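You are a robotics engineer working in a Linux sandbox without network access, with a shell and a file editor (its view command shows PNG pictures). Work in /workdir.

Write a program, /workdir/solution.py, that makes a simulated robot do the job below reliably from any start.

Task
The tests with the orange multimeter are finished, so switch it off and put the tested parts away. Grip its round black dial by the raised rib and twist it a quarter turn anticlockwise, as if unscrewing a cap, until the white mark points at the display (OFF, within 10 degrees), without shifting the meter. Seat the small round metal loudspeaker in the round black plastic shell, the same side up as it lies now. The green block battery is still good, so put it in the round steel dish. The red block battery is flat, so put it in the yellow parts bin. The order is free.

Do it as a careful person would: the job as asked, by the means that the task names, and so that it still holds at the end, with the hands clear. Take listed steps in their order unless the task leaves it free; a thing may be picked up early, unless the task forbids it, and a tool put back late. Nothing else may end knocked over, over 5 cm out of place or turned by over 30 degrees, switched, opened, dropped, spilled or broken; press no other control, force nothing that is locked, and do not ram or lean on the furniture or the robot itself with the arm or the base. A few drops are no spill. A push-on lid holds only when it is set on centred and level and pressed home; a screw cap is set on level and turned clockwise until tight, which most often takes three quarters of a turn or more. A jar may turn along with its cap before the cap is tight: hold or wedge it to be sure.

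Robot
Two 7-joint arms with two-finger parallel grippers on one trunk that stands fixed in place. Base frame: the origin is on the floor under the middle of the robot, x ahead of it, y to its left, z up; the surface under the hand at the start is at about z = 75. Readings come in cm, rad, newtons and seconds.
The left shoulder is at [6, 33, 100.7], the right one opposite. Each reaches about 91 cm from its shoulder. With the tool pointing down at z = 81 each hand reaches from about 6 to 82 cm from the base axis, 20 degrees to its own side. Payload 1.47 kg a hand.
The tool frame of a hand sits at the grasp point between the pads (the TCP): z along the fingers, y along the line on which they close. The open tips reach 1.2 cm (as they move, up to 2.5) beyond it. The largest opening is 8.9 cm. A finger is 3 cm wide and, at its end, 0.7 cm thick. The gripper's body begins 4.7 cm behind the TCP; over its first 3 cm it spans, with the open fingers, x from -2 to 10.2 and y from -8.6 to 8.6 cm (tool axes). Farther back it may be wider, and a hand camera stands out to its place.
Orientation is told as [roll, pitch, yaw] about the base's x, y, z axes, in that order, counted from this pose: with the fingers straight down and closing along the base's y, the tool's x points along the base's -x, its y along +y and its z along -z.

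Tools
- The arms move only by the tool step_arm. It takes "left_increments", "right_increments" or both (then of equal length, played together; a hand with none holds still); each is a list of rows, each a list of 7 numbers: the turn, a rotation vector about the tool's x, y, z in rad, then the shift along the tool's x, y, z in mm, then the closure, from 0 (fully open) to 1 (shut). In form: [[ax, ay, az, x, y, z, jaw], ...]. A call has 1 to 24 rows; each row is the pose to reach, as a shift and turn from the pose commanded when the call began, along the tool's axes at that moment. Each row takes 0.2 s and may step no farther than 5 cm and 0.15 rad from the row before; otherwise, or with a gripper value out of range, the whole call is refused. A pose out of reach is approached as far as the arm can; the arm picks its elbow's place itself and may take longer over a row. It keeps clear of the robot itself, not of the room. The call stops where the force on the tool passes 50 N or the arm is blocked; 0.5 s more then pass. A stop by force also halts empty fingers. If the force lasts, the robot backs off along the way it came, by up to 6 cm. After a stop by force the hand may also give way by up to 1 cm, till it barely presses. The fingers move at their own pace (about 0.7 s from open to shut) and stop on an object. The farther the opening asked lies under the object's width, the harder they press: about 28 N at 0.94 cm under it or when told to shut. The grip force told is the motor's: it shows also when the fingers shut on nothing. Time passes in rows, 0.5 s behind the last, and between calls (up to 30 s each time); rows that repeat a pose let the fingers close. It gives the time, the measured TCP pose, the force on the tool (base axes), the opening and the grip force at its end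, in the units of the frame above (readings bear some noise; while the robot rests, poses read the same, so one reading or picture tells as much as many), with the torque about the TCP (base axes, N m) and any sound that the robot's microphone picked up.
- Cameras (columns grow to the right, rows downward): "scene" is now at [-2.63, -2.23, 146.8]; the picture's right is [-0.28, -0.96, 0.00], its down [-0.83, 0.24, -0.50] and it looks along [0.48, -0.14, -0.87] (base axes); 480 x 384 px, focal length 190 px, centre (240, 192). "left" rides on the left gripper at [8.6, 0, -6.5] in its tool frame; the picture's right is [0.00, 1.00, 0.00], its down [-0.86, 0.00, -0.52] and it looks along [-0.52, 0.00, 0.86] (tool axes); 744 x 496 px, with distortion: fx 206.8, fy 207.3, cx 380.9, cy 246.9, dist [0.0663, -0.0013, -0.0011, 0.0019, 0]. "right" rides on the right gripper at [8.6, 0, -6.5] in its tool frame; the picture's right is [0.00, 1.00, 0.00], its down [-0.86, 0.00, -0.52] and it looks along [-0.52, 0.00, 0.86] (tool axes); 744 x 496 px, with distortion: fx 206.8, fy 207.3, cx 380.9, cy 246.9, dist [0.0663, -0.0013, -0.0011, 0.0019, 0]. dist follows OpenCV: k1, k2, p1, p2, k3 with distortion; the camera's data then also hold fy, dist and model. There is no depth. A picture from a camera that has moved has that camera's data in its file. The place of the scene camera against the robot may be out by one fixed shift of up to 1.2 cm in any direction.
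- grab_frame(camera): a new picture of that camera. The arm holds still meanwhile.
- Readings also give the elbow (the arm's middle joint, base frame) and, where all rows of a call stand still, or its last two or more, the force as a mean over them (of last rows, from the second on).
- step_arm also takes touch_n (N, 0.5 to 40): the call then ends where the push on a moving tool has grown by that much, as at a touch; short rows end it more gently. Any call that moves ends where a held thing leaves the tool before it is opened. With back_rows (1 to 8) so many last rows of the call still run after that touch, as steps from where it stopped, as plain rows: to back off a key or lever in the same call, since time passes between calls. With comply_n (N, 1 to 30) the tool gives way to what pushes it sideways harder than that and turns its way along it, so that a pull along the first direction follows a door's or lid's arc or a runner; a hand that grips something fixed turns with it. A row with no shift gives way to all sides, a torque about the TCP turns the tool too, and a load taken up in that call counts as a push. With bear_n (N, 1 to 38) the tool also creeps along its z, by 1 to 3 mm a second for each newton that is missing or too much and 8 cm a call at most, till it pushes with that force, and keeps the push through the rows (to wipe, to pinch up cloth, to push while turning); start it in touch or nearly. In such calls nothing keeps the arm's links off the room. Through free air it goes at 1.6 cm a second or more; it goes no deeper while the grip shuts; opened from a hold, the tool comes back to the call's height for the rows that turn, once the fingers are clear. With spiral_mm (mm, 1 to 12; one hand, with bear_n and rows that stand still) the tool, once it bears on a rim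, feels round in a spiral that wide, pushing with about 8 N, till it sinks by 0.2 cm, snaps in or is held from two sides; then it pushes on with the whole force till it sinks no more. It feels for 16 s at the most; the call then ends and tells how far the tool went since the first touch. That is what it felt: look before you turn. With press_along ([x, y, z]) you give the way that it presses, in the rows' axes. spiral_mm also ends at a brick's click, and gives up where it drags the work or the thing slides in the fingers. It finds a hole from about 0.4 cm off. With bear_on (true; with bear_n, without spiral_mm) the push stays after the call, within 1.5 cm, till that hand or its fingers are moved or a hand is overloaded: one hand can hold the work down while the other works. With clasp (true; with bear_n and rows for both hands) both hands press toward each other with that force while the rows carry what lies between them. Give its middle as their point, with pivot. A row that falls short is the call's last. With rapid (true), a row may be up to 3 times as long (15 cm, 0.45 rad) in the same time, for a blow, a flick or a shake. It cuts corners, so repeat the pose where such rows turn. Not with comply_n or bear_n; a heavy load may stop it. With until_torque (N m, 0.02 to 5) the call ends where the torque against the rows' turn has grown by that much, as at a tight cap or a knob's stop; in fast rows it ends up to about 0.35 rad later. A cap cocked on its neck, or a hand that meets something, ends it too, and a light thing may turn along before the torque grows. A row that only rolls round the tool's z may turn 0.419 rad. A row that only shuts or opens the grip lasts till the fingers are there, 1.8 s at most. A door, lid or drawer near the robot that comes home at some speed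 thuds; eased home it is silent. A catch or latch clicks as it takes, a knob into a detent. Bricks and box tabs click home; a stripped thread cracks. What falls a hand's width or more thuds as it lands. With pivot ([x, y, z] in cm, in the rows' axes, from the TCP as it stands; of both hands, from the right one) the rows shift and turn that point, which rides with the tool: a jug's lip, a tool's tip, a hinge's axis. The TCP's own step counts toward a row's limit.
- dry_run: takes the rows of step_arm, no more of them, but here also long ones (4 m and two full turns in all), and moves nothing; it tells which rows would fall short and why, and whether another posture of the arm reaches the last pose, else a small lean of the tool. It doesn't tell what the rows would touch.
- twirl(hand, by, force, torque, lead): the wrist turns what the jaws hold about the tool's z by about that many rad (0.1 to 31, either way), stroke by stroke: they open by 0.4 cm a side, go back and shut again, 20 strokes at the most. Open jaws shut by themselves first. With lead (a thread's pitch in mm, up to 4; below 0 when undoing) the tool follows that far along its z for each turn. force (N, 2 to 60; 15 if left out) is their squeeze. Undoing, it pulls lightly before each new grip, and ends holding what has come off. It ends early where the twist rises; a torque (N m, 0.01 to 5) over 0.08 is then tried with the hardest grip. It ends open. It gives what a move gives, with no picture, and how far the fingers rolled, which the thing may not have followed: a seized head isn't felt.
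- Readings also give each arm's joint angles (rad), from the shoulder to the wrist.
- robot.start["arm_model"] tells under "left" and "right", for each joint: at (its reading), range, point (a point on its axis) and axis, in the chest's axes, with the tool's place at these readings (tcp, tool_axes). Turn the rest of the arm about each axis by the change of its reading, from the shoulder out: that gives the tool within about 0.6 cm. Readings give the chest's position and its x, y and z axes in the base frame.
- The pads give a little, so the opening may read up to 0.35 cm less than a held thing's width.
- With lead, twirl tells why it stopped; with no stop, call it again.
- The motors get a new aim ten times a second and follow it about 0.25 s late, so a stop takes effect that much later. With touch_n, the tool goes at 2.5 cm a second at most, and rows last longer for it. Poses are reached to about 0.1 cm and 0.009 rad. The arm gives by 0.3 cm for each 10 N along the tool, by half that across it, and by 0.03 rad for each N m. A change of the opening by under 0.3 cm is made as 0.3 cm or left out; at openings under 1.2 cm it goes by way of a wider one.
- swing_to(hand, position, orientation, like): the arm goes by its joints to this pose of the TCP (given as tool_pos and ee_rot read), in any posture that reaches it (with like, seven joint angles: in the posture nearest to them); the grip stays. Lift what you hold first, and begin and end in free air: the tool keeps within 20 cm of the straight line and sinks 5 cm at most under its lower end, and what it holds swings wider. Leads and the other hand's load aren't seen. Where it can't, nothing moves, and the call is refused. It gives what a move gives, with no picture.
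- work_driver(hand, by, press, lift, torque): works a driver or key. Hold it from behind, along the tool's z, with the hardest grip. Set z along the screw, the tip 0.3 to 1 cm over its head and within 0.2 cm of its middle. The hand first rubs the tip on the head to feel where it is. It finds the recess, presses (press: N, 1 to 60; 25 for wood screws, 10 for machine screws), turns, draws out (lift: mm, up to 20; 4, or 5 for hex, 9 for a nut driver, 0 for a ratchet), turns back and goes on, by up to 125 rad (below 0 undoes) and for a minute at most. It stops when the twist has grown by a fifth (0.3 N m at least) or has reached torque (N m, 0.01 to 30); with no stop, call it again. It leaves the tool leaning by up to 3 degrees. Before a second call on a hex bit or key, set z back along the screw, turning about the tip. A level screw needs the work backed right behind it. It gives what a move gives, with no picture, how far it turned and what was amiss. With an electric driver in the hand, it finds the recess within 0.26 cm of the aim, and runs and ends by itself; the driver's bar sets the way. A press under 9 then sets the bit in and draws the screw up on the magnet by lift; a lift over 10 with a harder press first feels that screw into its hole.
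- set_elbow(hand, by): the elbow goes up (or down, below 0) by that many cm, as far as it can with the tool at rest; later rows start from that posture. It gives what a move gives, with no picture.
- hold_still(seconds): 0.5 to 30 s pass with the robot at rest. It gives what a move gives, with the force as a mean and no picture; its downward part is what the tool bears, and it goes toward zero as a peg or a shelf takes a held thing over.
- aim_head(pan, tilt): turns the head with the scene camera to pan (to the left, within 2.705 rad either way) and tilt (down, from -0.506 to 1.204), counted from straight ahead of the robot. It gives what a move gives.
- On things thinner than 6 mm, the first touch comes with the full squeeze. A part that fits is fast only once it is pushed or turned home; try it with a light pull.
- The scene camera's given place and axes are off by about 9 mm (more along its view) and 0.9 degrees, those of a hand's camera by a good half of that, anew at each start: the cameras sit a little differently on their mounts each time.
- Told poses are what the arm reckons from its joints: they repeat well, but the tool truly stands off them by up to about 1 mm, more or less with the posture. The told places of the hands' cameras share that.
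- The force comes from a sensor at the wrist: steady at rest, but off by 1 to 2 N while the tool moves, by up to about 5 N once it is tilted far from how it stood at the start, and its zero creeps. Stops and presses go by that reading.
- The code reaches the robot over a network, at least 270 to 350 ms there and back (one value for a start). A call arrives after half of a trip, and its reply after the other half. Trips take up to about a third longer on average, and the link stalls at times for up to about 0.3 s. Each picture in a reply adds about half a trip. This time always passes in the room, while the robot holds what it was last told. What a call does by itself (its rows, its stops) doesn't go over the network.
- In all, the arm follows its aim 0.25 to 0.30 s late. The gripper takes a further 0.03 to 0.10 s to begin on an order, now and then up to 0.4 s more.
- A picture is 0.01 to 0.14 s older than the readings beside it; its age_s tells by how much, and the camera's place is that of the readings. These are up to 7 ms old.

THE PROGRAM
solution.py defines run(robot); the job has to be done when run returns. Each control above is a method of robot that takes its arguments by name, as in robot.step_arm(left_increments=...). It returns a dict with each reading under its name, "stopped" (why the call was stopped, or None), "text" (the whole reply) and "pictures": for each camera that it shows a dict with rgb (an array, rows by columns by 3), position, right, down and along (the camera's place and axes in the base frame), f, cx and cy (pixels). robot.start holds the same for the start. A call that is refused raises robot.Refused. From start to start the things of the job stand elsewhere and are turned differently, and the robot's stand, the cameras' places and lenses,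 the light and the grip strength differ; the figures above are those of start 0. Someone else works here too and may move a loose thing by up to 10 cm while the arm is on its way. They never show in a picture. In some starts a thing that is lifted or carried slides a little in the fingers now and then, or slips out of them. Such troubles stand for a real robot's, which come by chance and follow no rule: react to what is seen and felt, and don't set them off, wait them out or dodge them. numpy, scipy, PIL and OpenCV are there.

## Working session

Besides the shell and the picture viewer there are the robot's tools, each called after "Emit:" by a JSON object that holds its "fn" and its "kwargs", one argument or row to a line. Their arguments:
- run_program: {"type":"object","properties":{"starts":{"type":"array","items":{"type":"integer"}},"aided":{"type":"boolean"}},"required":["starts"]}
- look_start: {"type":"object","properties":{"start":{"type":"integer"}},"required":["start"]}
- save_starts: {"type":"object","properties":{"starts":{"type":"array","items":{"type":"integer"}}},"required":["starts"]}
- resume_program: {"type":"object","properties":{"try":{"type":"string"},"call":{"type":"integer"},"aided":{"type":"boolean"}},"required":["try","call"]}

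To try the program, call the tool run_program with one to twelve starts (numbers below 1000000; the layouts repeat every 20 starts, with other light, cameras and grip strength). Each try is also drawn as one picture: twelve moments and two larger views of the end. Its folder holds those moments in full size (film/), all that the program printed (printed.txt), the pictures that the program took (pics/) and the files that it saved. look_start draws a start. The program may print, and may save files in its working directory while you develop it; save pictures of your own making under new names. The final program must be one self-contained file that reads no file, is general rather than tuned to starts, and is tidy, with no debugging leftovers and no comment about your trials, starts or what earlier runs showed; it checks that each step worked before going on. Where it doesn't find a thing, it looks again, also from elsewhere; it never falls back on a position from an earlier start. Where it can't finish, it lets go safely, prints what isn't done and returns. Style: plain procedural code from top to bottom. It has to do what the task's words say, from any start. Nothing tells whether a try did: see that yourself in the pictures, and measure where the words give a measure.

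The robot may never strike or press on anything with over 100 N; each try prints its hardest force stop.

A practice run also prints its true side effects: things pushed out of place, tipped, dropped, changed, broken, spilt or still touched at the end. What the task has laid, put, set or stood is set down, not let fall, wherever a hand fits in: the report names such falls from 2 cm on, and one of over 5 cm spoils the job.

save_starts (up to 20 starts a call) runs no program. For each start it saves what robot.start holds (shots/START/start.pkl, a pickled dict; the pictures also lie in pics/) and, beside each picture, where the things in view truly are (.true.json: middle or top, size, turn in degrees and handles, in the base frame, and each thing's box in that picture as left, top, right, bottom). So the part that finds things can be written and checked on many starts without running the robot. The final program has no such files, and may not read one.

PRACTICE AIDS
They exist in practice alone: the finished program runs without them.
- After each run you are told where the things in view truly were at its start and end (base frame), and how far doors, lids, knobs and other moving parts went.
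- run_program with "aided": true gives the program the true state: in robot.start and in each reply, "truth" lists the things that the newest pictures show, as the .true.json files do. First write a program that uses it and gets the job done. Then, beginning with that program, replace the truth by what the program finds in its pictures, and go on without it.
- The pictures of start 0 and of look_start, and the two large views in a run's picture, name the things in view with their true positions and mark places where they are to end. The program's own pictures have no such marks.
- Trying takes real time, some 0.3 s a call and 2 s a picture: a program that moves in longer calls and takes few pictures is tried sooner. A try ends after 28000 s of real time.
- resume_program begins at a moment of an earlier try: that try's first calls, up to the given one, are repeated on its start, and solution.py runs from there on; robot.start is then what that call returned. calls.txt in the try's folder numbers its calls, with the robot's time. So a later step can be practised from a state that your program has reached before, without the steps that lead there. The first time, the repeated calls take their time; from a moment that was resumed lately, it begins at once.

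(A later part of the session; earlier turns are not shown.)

View /workdir/dev/a.png

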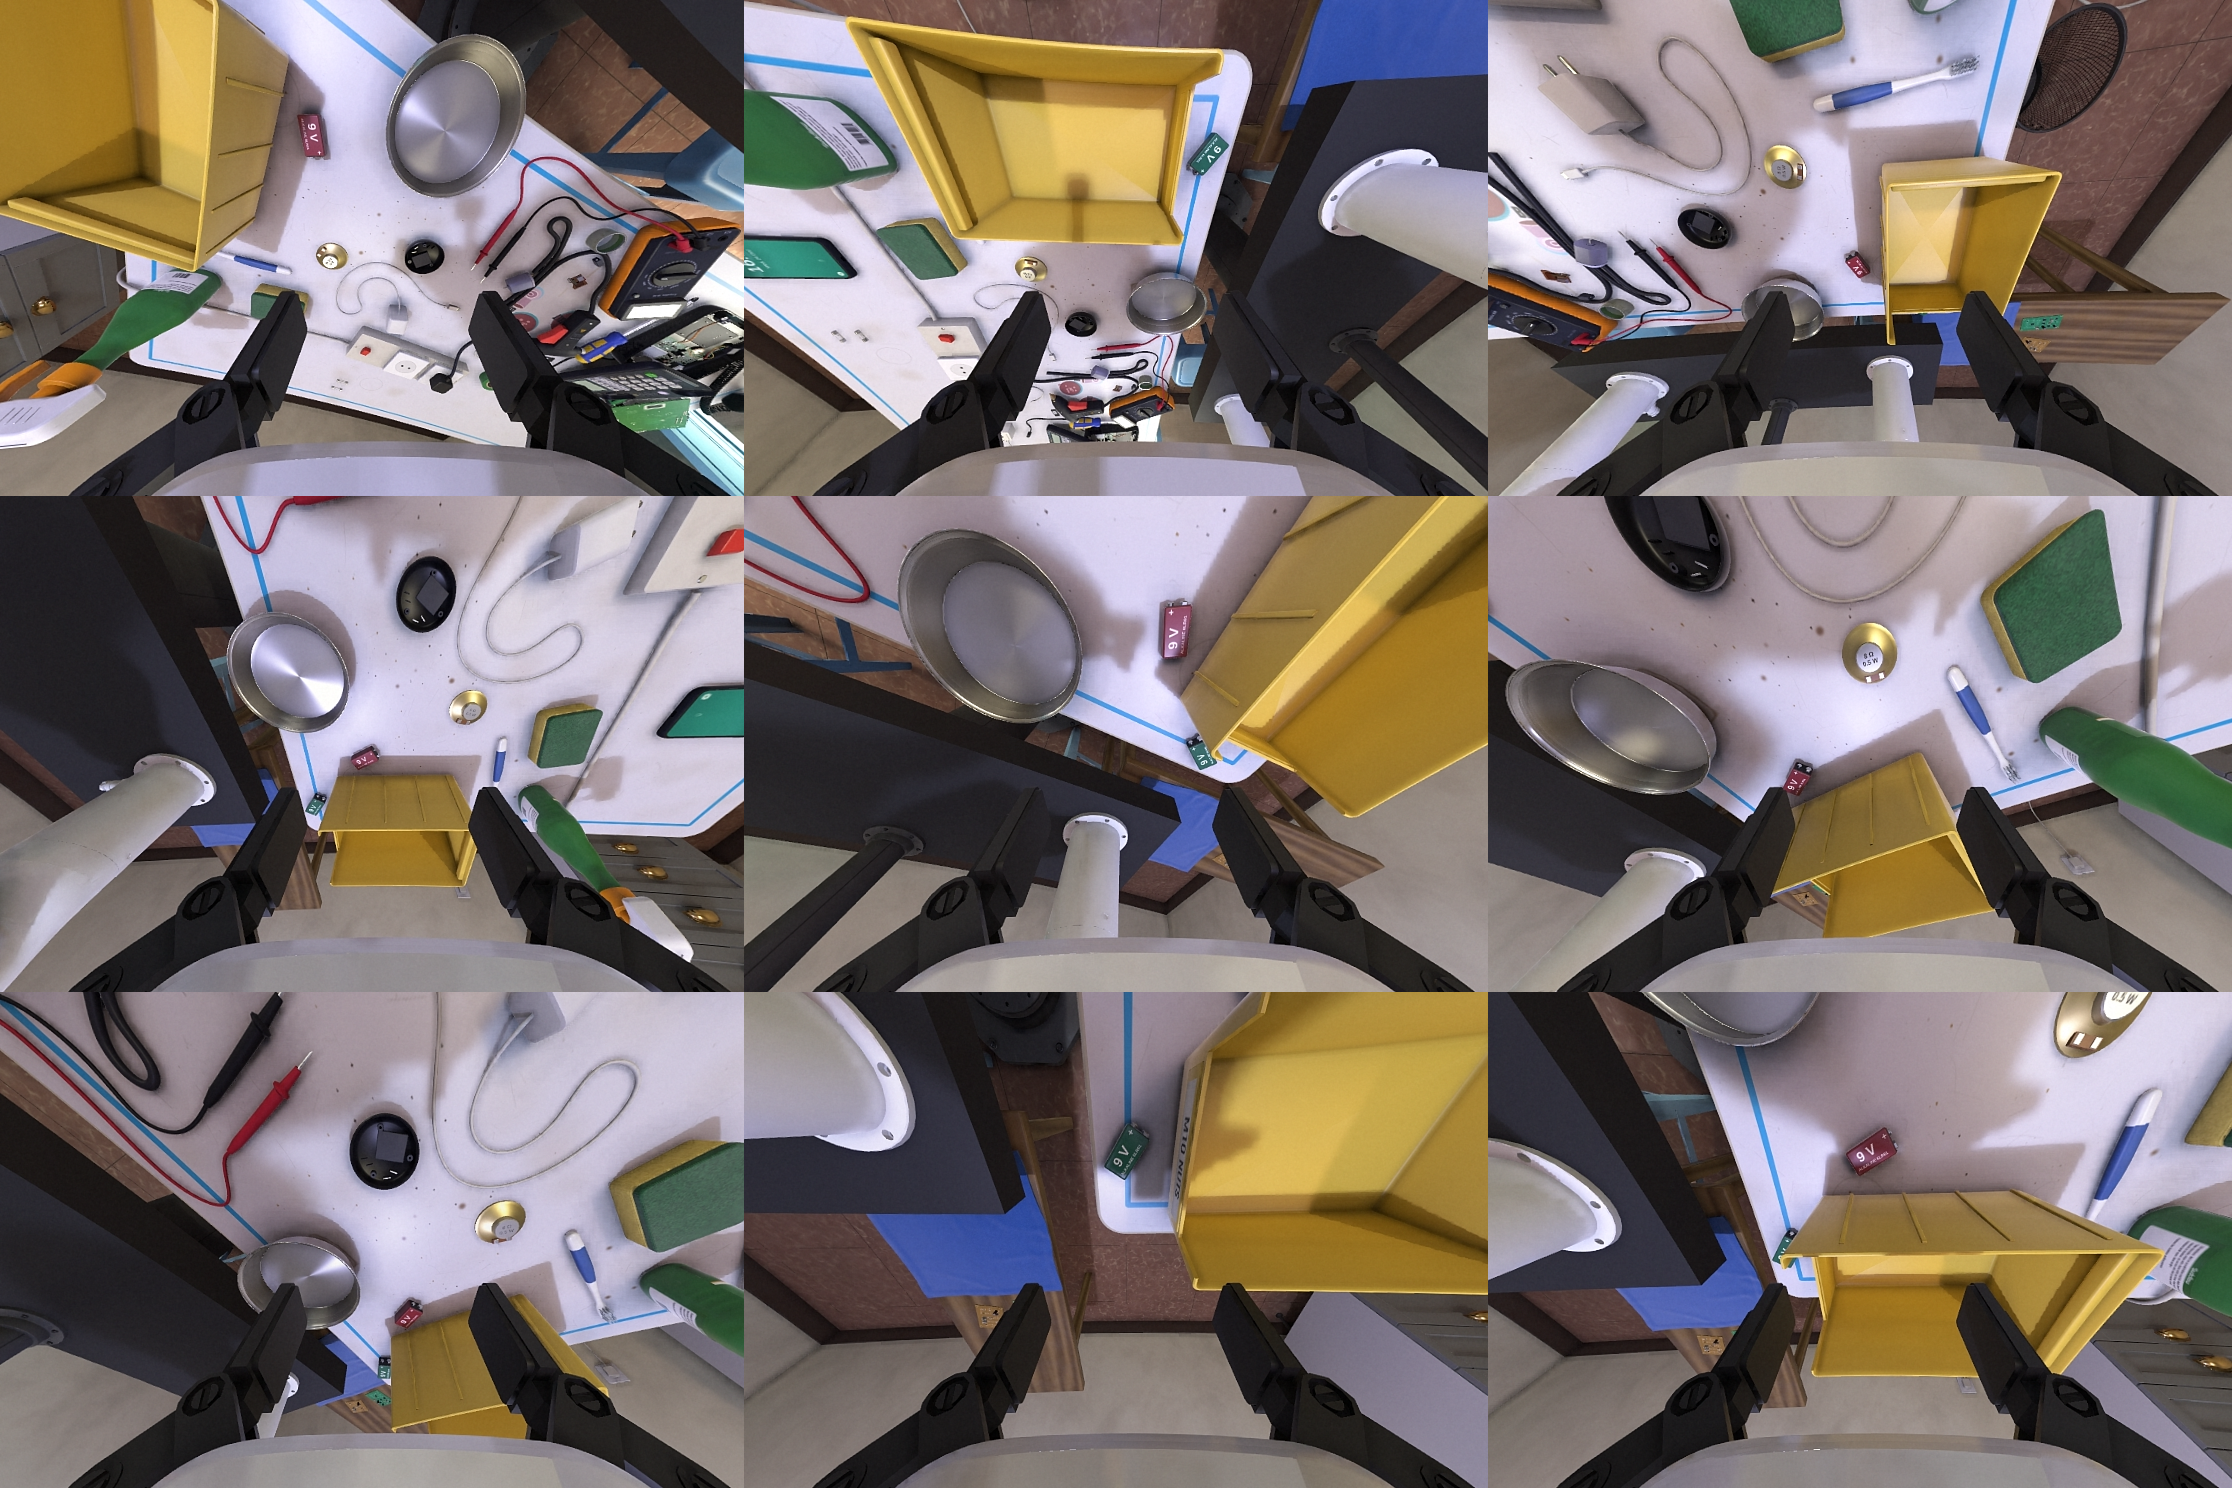

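```bash
cd /workdir/dev && df -h /workdir | tail -1; python3 -c "
import pickle,numpy as np
for s in range(0,20,2):
    d=pickle.load(open(f'/workdir/shots/{s}/start.pkl','rb'))
    print(s,[ (d[h+'_tool_pos'],d[h+'_ee_rot'],d[h+'_joint angles'][6]) for h in ('left','right')])
print(list(d))
for h in 'left','right':
    m=d['arm_model'][h]; print(h,list(m)); print(m['joints'][6] if 'joints' in m else m, m.get('tool_axes'))
"; grep -n "bear_n" -B8 -A12 ../runs/007_start0/solution.py ../runs/006_start0/solution.py ../runs/005_start0/solution.py | grep -v "^--" | cut -d/ -f3- | cut -c12-220 | head -50
```

```text
/dev/vda        252G  1.7G   80G   2% /
0 [([46.15, 3.76, 101.23], [0.0, 0.0, 0.0], -2.501), ([43.7, -46.87, 98.92], [0.0, 0.0, 0.0], 2.548)]
2 [([45.89, -5.62, 97.79], [0.001, 0.0, -0.002], -2.354), ([38.92, -44.12, 108.72], [0.0, 0.0, 0.0], 2.527)]
4 [([38.46, 7.33, 108.65], [0.0, 0.0, 0.0], -2.468), ([45.54, -36.79, 107.43], [0.0, 0.002, 0.002], 2.772)]
6 [([38.9, 3.75, 107.04], [0.0, 0.0, -0.002], -2.433), ([46.09, -38.83, 107.64], [0.0, 0.0, 0.0], 2.765)]
8 [([39.07, -2.67, 105.29], [0.0, 0.0, -0.002], -2.318), ([45.88, -45.67, 105.46], [0.0, -0.002, 0.0], 2.655)]
10 [([46.21, -3.39, 99.76], [-0.002, 0.0, 0.002], -2.391), ([41.65, -50.4, 104.2], [-0.002, -0.002, 0.0], 2.454)]
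12 [([46.24, -2.19, 103.24], [0.0, -0.002, 0.0], -2.395), ([40.97, -42.31, 103.93], [0.002, 0.0, -0.002], 2.587)]
14 [([46.31, -1.5, 104.59], [0.0, -0.002, 0.0], -2.409), ([43.89, -47.04, 99.31], [0.002, -0.002, 0.0], 2.567)]
16 [([46.27, 0.14, 98.44], [0.0, 0.0, 0.0], -2.419), ([46.71, -43.84, 102.73], [-0.002, 0.002, 0.002], 2.627)]
18 [([38.93, -4.11, 105.47], [0.0, 0.0, 0.0], -2.292), ([32.37, -44.47, 101.32], [0.0, -0.002, 0.0], 2.403)]
['stopped', 'text', 't', 'left_tool_pos', 'left_ee_rot', 'left_force', 'left_torque', 'left_opening', 'left_grasp_force', 'left_joint angles', 'left_elbow', 'right_tool_pos', 'right_ee_rot', 'right_force', 'right_torque', 'right_opening', 'right_grasp_force', 'right_joint angles', 'right_elbow', 'chest position', 'chest axes', 'head pan, tilt', 'pictures', 'arm_model']
left ['at', 'range', 'point', 'axis', 'slides', 'tcp', 'tool_axes']
{'at': [0.75817, 0.05742, 0.09006, 1.72124, -0.00541, 1.36415, -2.29232], 'range': [[-3.05433, 3.05433], [-2.02458, 2.05949], [-3.05433, 3.05433], [-0.05236, 3.15905], [-3.05433, 3.05433], [-1.65806, 3.10669], [-3.05433, 3.05433]], 'point': [[6.0, 33.0, 0.0], [6.0, 33.0, 0.0], [7.22, 31.84, 29.25], [10.69, 27.91, 28.95], [33.91, 1.58, 29.48], [33.91, 1.58, 29.48], [38.93, -4.12, 19.77]], 'axis': [[0.0, 0.0, -1.0], [0.6876, 0.7261, 0.0], [-0.0417, 0.0395, -0.9984], [0.7501, 0.6613, -0.0052], [-0.6464, 0.7347, 0.2061], [0.7508, 0.6605, 0.0002], [0.0005, -0.0008, 1.0]], 'slides': [False, False, False, False, False, False, False], 'tcp': [38.92, -4.11, 4.79], 'tool_axes': [[-1.0, 0.0, 0.0005], [0.0, 1.0, 0.0008], [-0.0005, 0.0008, -1.0]]} [[-1.0, 0.0, 0.0005], [0.0, 1.0, 0.0008], [-0.0005, 0.0008, -1.0]]
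right ['at', 'range', 'point', 'axis', 'slides', 'tcp', 'tool_axes']
{'at': [-1.01857, -0.75765, 0.45466, 2.47453, 0.31398, 1.38021, 2.40279], 'range': [[-3.05433, 3.05433], [-2.02458, 2.05949], [-3.05433, 3.05433], [-0.05236, 3.15905], [-3.05433, 3.05433], [-1.65806, 3.10669], [-3.05433, 3.05433]], 'point': [[6.0, -33.0, 0.0], [6.0, -33.0, 0.0], [-4.56, -15.86, 21.28], [-0.8, -17.56, 24.53], [26.71, -39.37, 25.31], [26.71, -39.37, 25.31], [32.34, -44.49, 15.61]], 'axis': [[0.0, 0.0, 1.0], [0.8514, 0.5245, 0.0], [-0.3605, 0.5851, 0.7264], [0.5975, 0.7429, -0.3018], [0.7264, -0.6609, -0.1887], [0.6732, 0.7395, 0.0015], [0.0015, 0.0006, -1.0]], 'slides': [False, False, False, False, False, False, False], 'tcp': [32.37, -44.48, 0.63], 'tool_axes': [[-1.0, -0.0002, -0.0015], [-0.0002, 1.0, 0.0006], [0.0015, 0.0006, -1.0]]} [[-1.0, -0.0002, -0.0015], [-0.0002, 1.0, 0.0006], [0.0015, 0.0006, -1.0]]
solution.py-51-    state['reply']=robot.start
solution.py-52-    A=lambda *a:np.array(a,float)
solution.py-53-    h='left'; y=np.radians(127)
solution.py-54-    move(robot,h,A(34.5,30,90),y,opening=2.2); move(robot,h,A(34.5,30,82),y)
solution.py-55-    move(robot,h,A(34.5,30,80),y,step=.15,touch_n=2)
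solution.py-56-    p=tool(h)[0]; p[:2]=34.5,30; p[2]+=.1
solution.py-57-    move(robot,h,p,y); jaws(robot,h,0); tr('multimeter','multimeter dial')
solution.py-58-    rows=[[0,0,0,0,0,0,1]]*5+[[0,0,-np.radians(93)*k/17,0,0,0,1] for k in range(1,18)]+[[0,0,-np.radians(93),0,0,0,1]]*2
solution.py:59:    r=state['reply']=robot.step_arm(left_increments=rows,bear_n=15)
solution.py-60-    log(r['text'][:600], '\n', r['text'][-300:], list(r)); tr('multimeter','multimeter dial')
solution.py-61-    jaws(robot,h,2.0); tr('multimeter','multimeter dial')
solution.py-62-    move(robot,h,p+[0,0,6]); snap(robot,h,'post'); tr('multimeter','multimeter dial'); move(robot,h,A(36,32,100))
solution.py-63-    h='right'; y=np.radians(-13+180-90)
solution.py-64-    move(robot,h,A(59.4,-18.2,95),y,opening=3.6)
solution.py-65-    move(robot,h,A(59.4,-18.2,79.5),y); move(robot,h,A(59.4,-18.2,78.25),y,step=.3,touch_n=2)
solution.py-66-    p=A(59.4,-18.2,78.25)
solution.py-67-    move(robot,h,p,y); jaws(robot,h,0); tr('spare loudspeaker')
solution.py-68-    move(robot,h,p+[0,0,4],y,step=1)
solution.py-69-    q=A(51,-4,p[2]+2.5)
solution.py-70-    move(robot,h,q,y); move(robot,h,q,y)
solution.py-71-    move(robot,h,q-[0,0,3],y,step=.15,touch_n=2); tr('spare loudspeaker','round speaker shell')
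solution.py-72-    for f in 8,20,35:
solution.py:73:        r=state['reply']=robot.step_arm(right_increments=[[0,0,0,0,0,0,1]]*8,bear_n=f)
solution.py-74-        log(f,r['right_tool_pos'],r['right_force'],r['stopped'],[l for l in r['text'].split('\n') if 'heard' in l]); tr('spare loudspeaker','round speaker shell')
solution.py-75-    jaws(robot,h,3.6); move(robot,h,q+[0,0,5]); tr('spare loudspeaker','round speaker shell')
solution.py-76-    move(robot,h,q+[0,0,15])
solution.py-77-    # green -> bin and back out, as a fit test
solution.py-78-    y=np.radians(57+180)
solution.py-79-    g=A(31.7,-38.8,77.7)
solution.py-80-    y=np.radians(30+180); g=A(42.6,-27.1,77.9)
solution.py-81-    move(robot,h,A(42.6,-22,95),y,opening=6.0)
solution.py-82-    y=np.radians(300); lean=np.radians(20)*A(-np.sin(y),np.cos(y))
solution.py-83-    R=axes(y,lean); log(R.round(2))
solution.py-84-    g=A(42.6,-27.1,75.7)-2.1*R[:,2]
solution.py-85-    move(robot,h,g-16*R[:,2],y,lean); move(robot,h,g-6*R[:,2],y,lean,step=1,touch_n=3); snap(robot,h,'pre')
```

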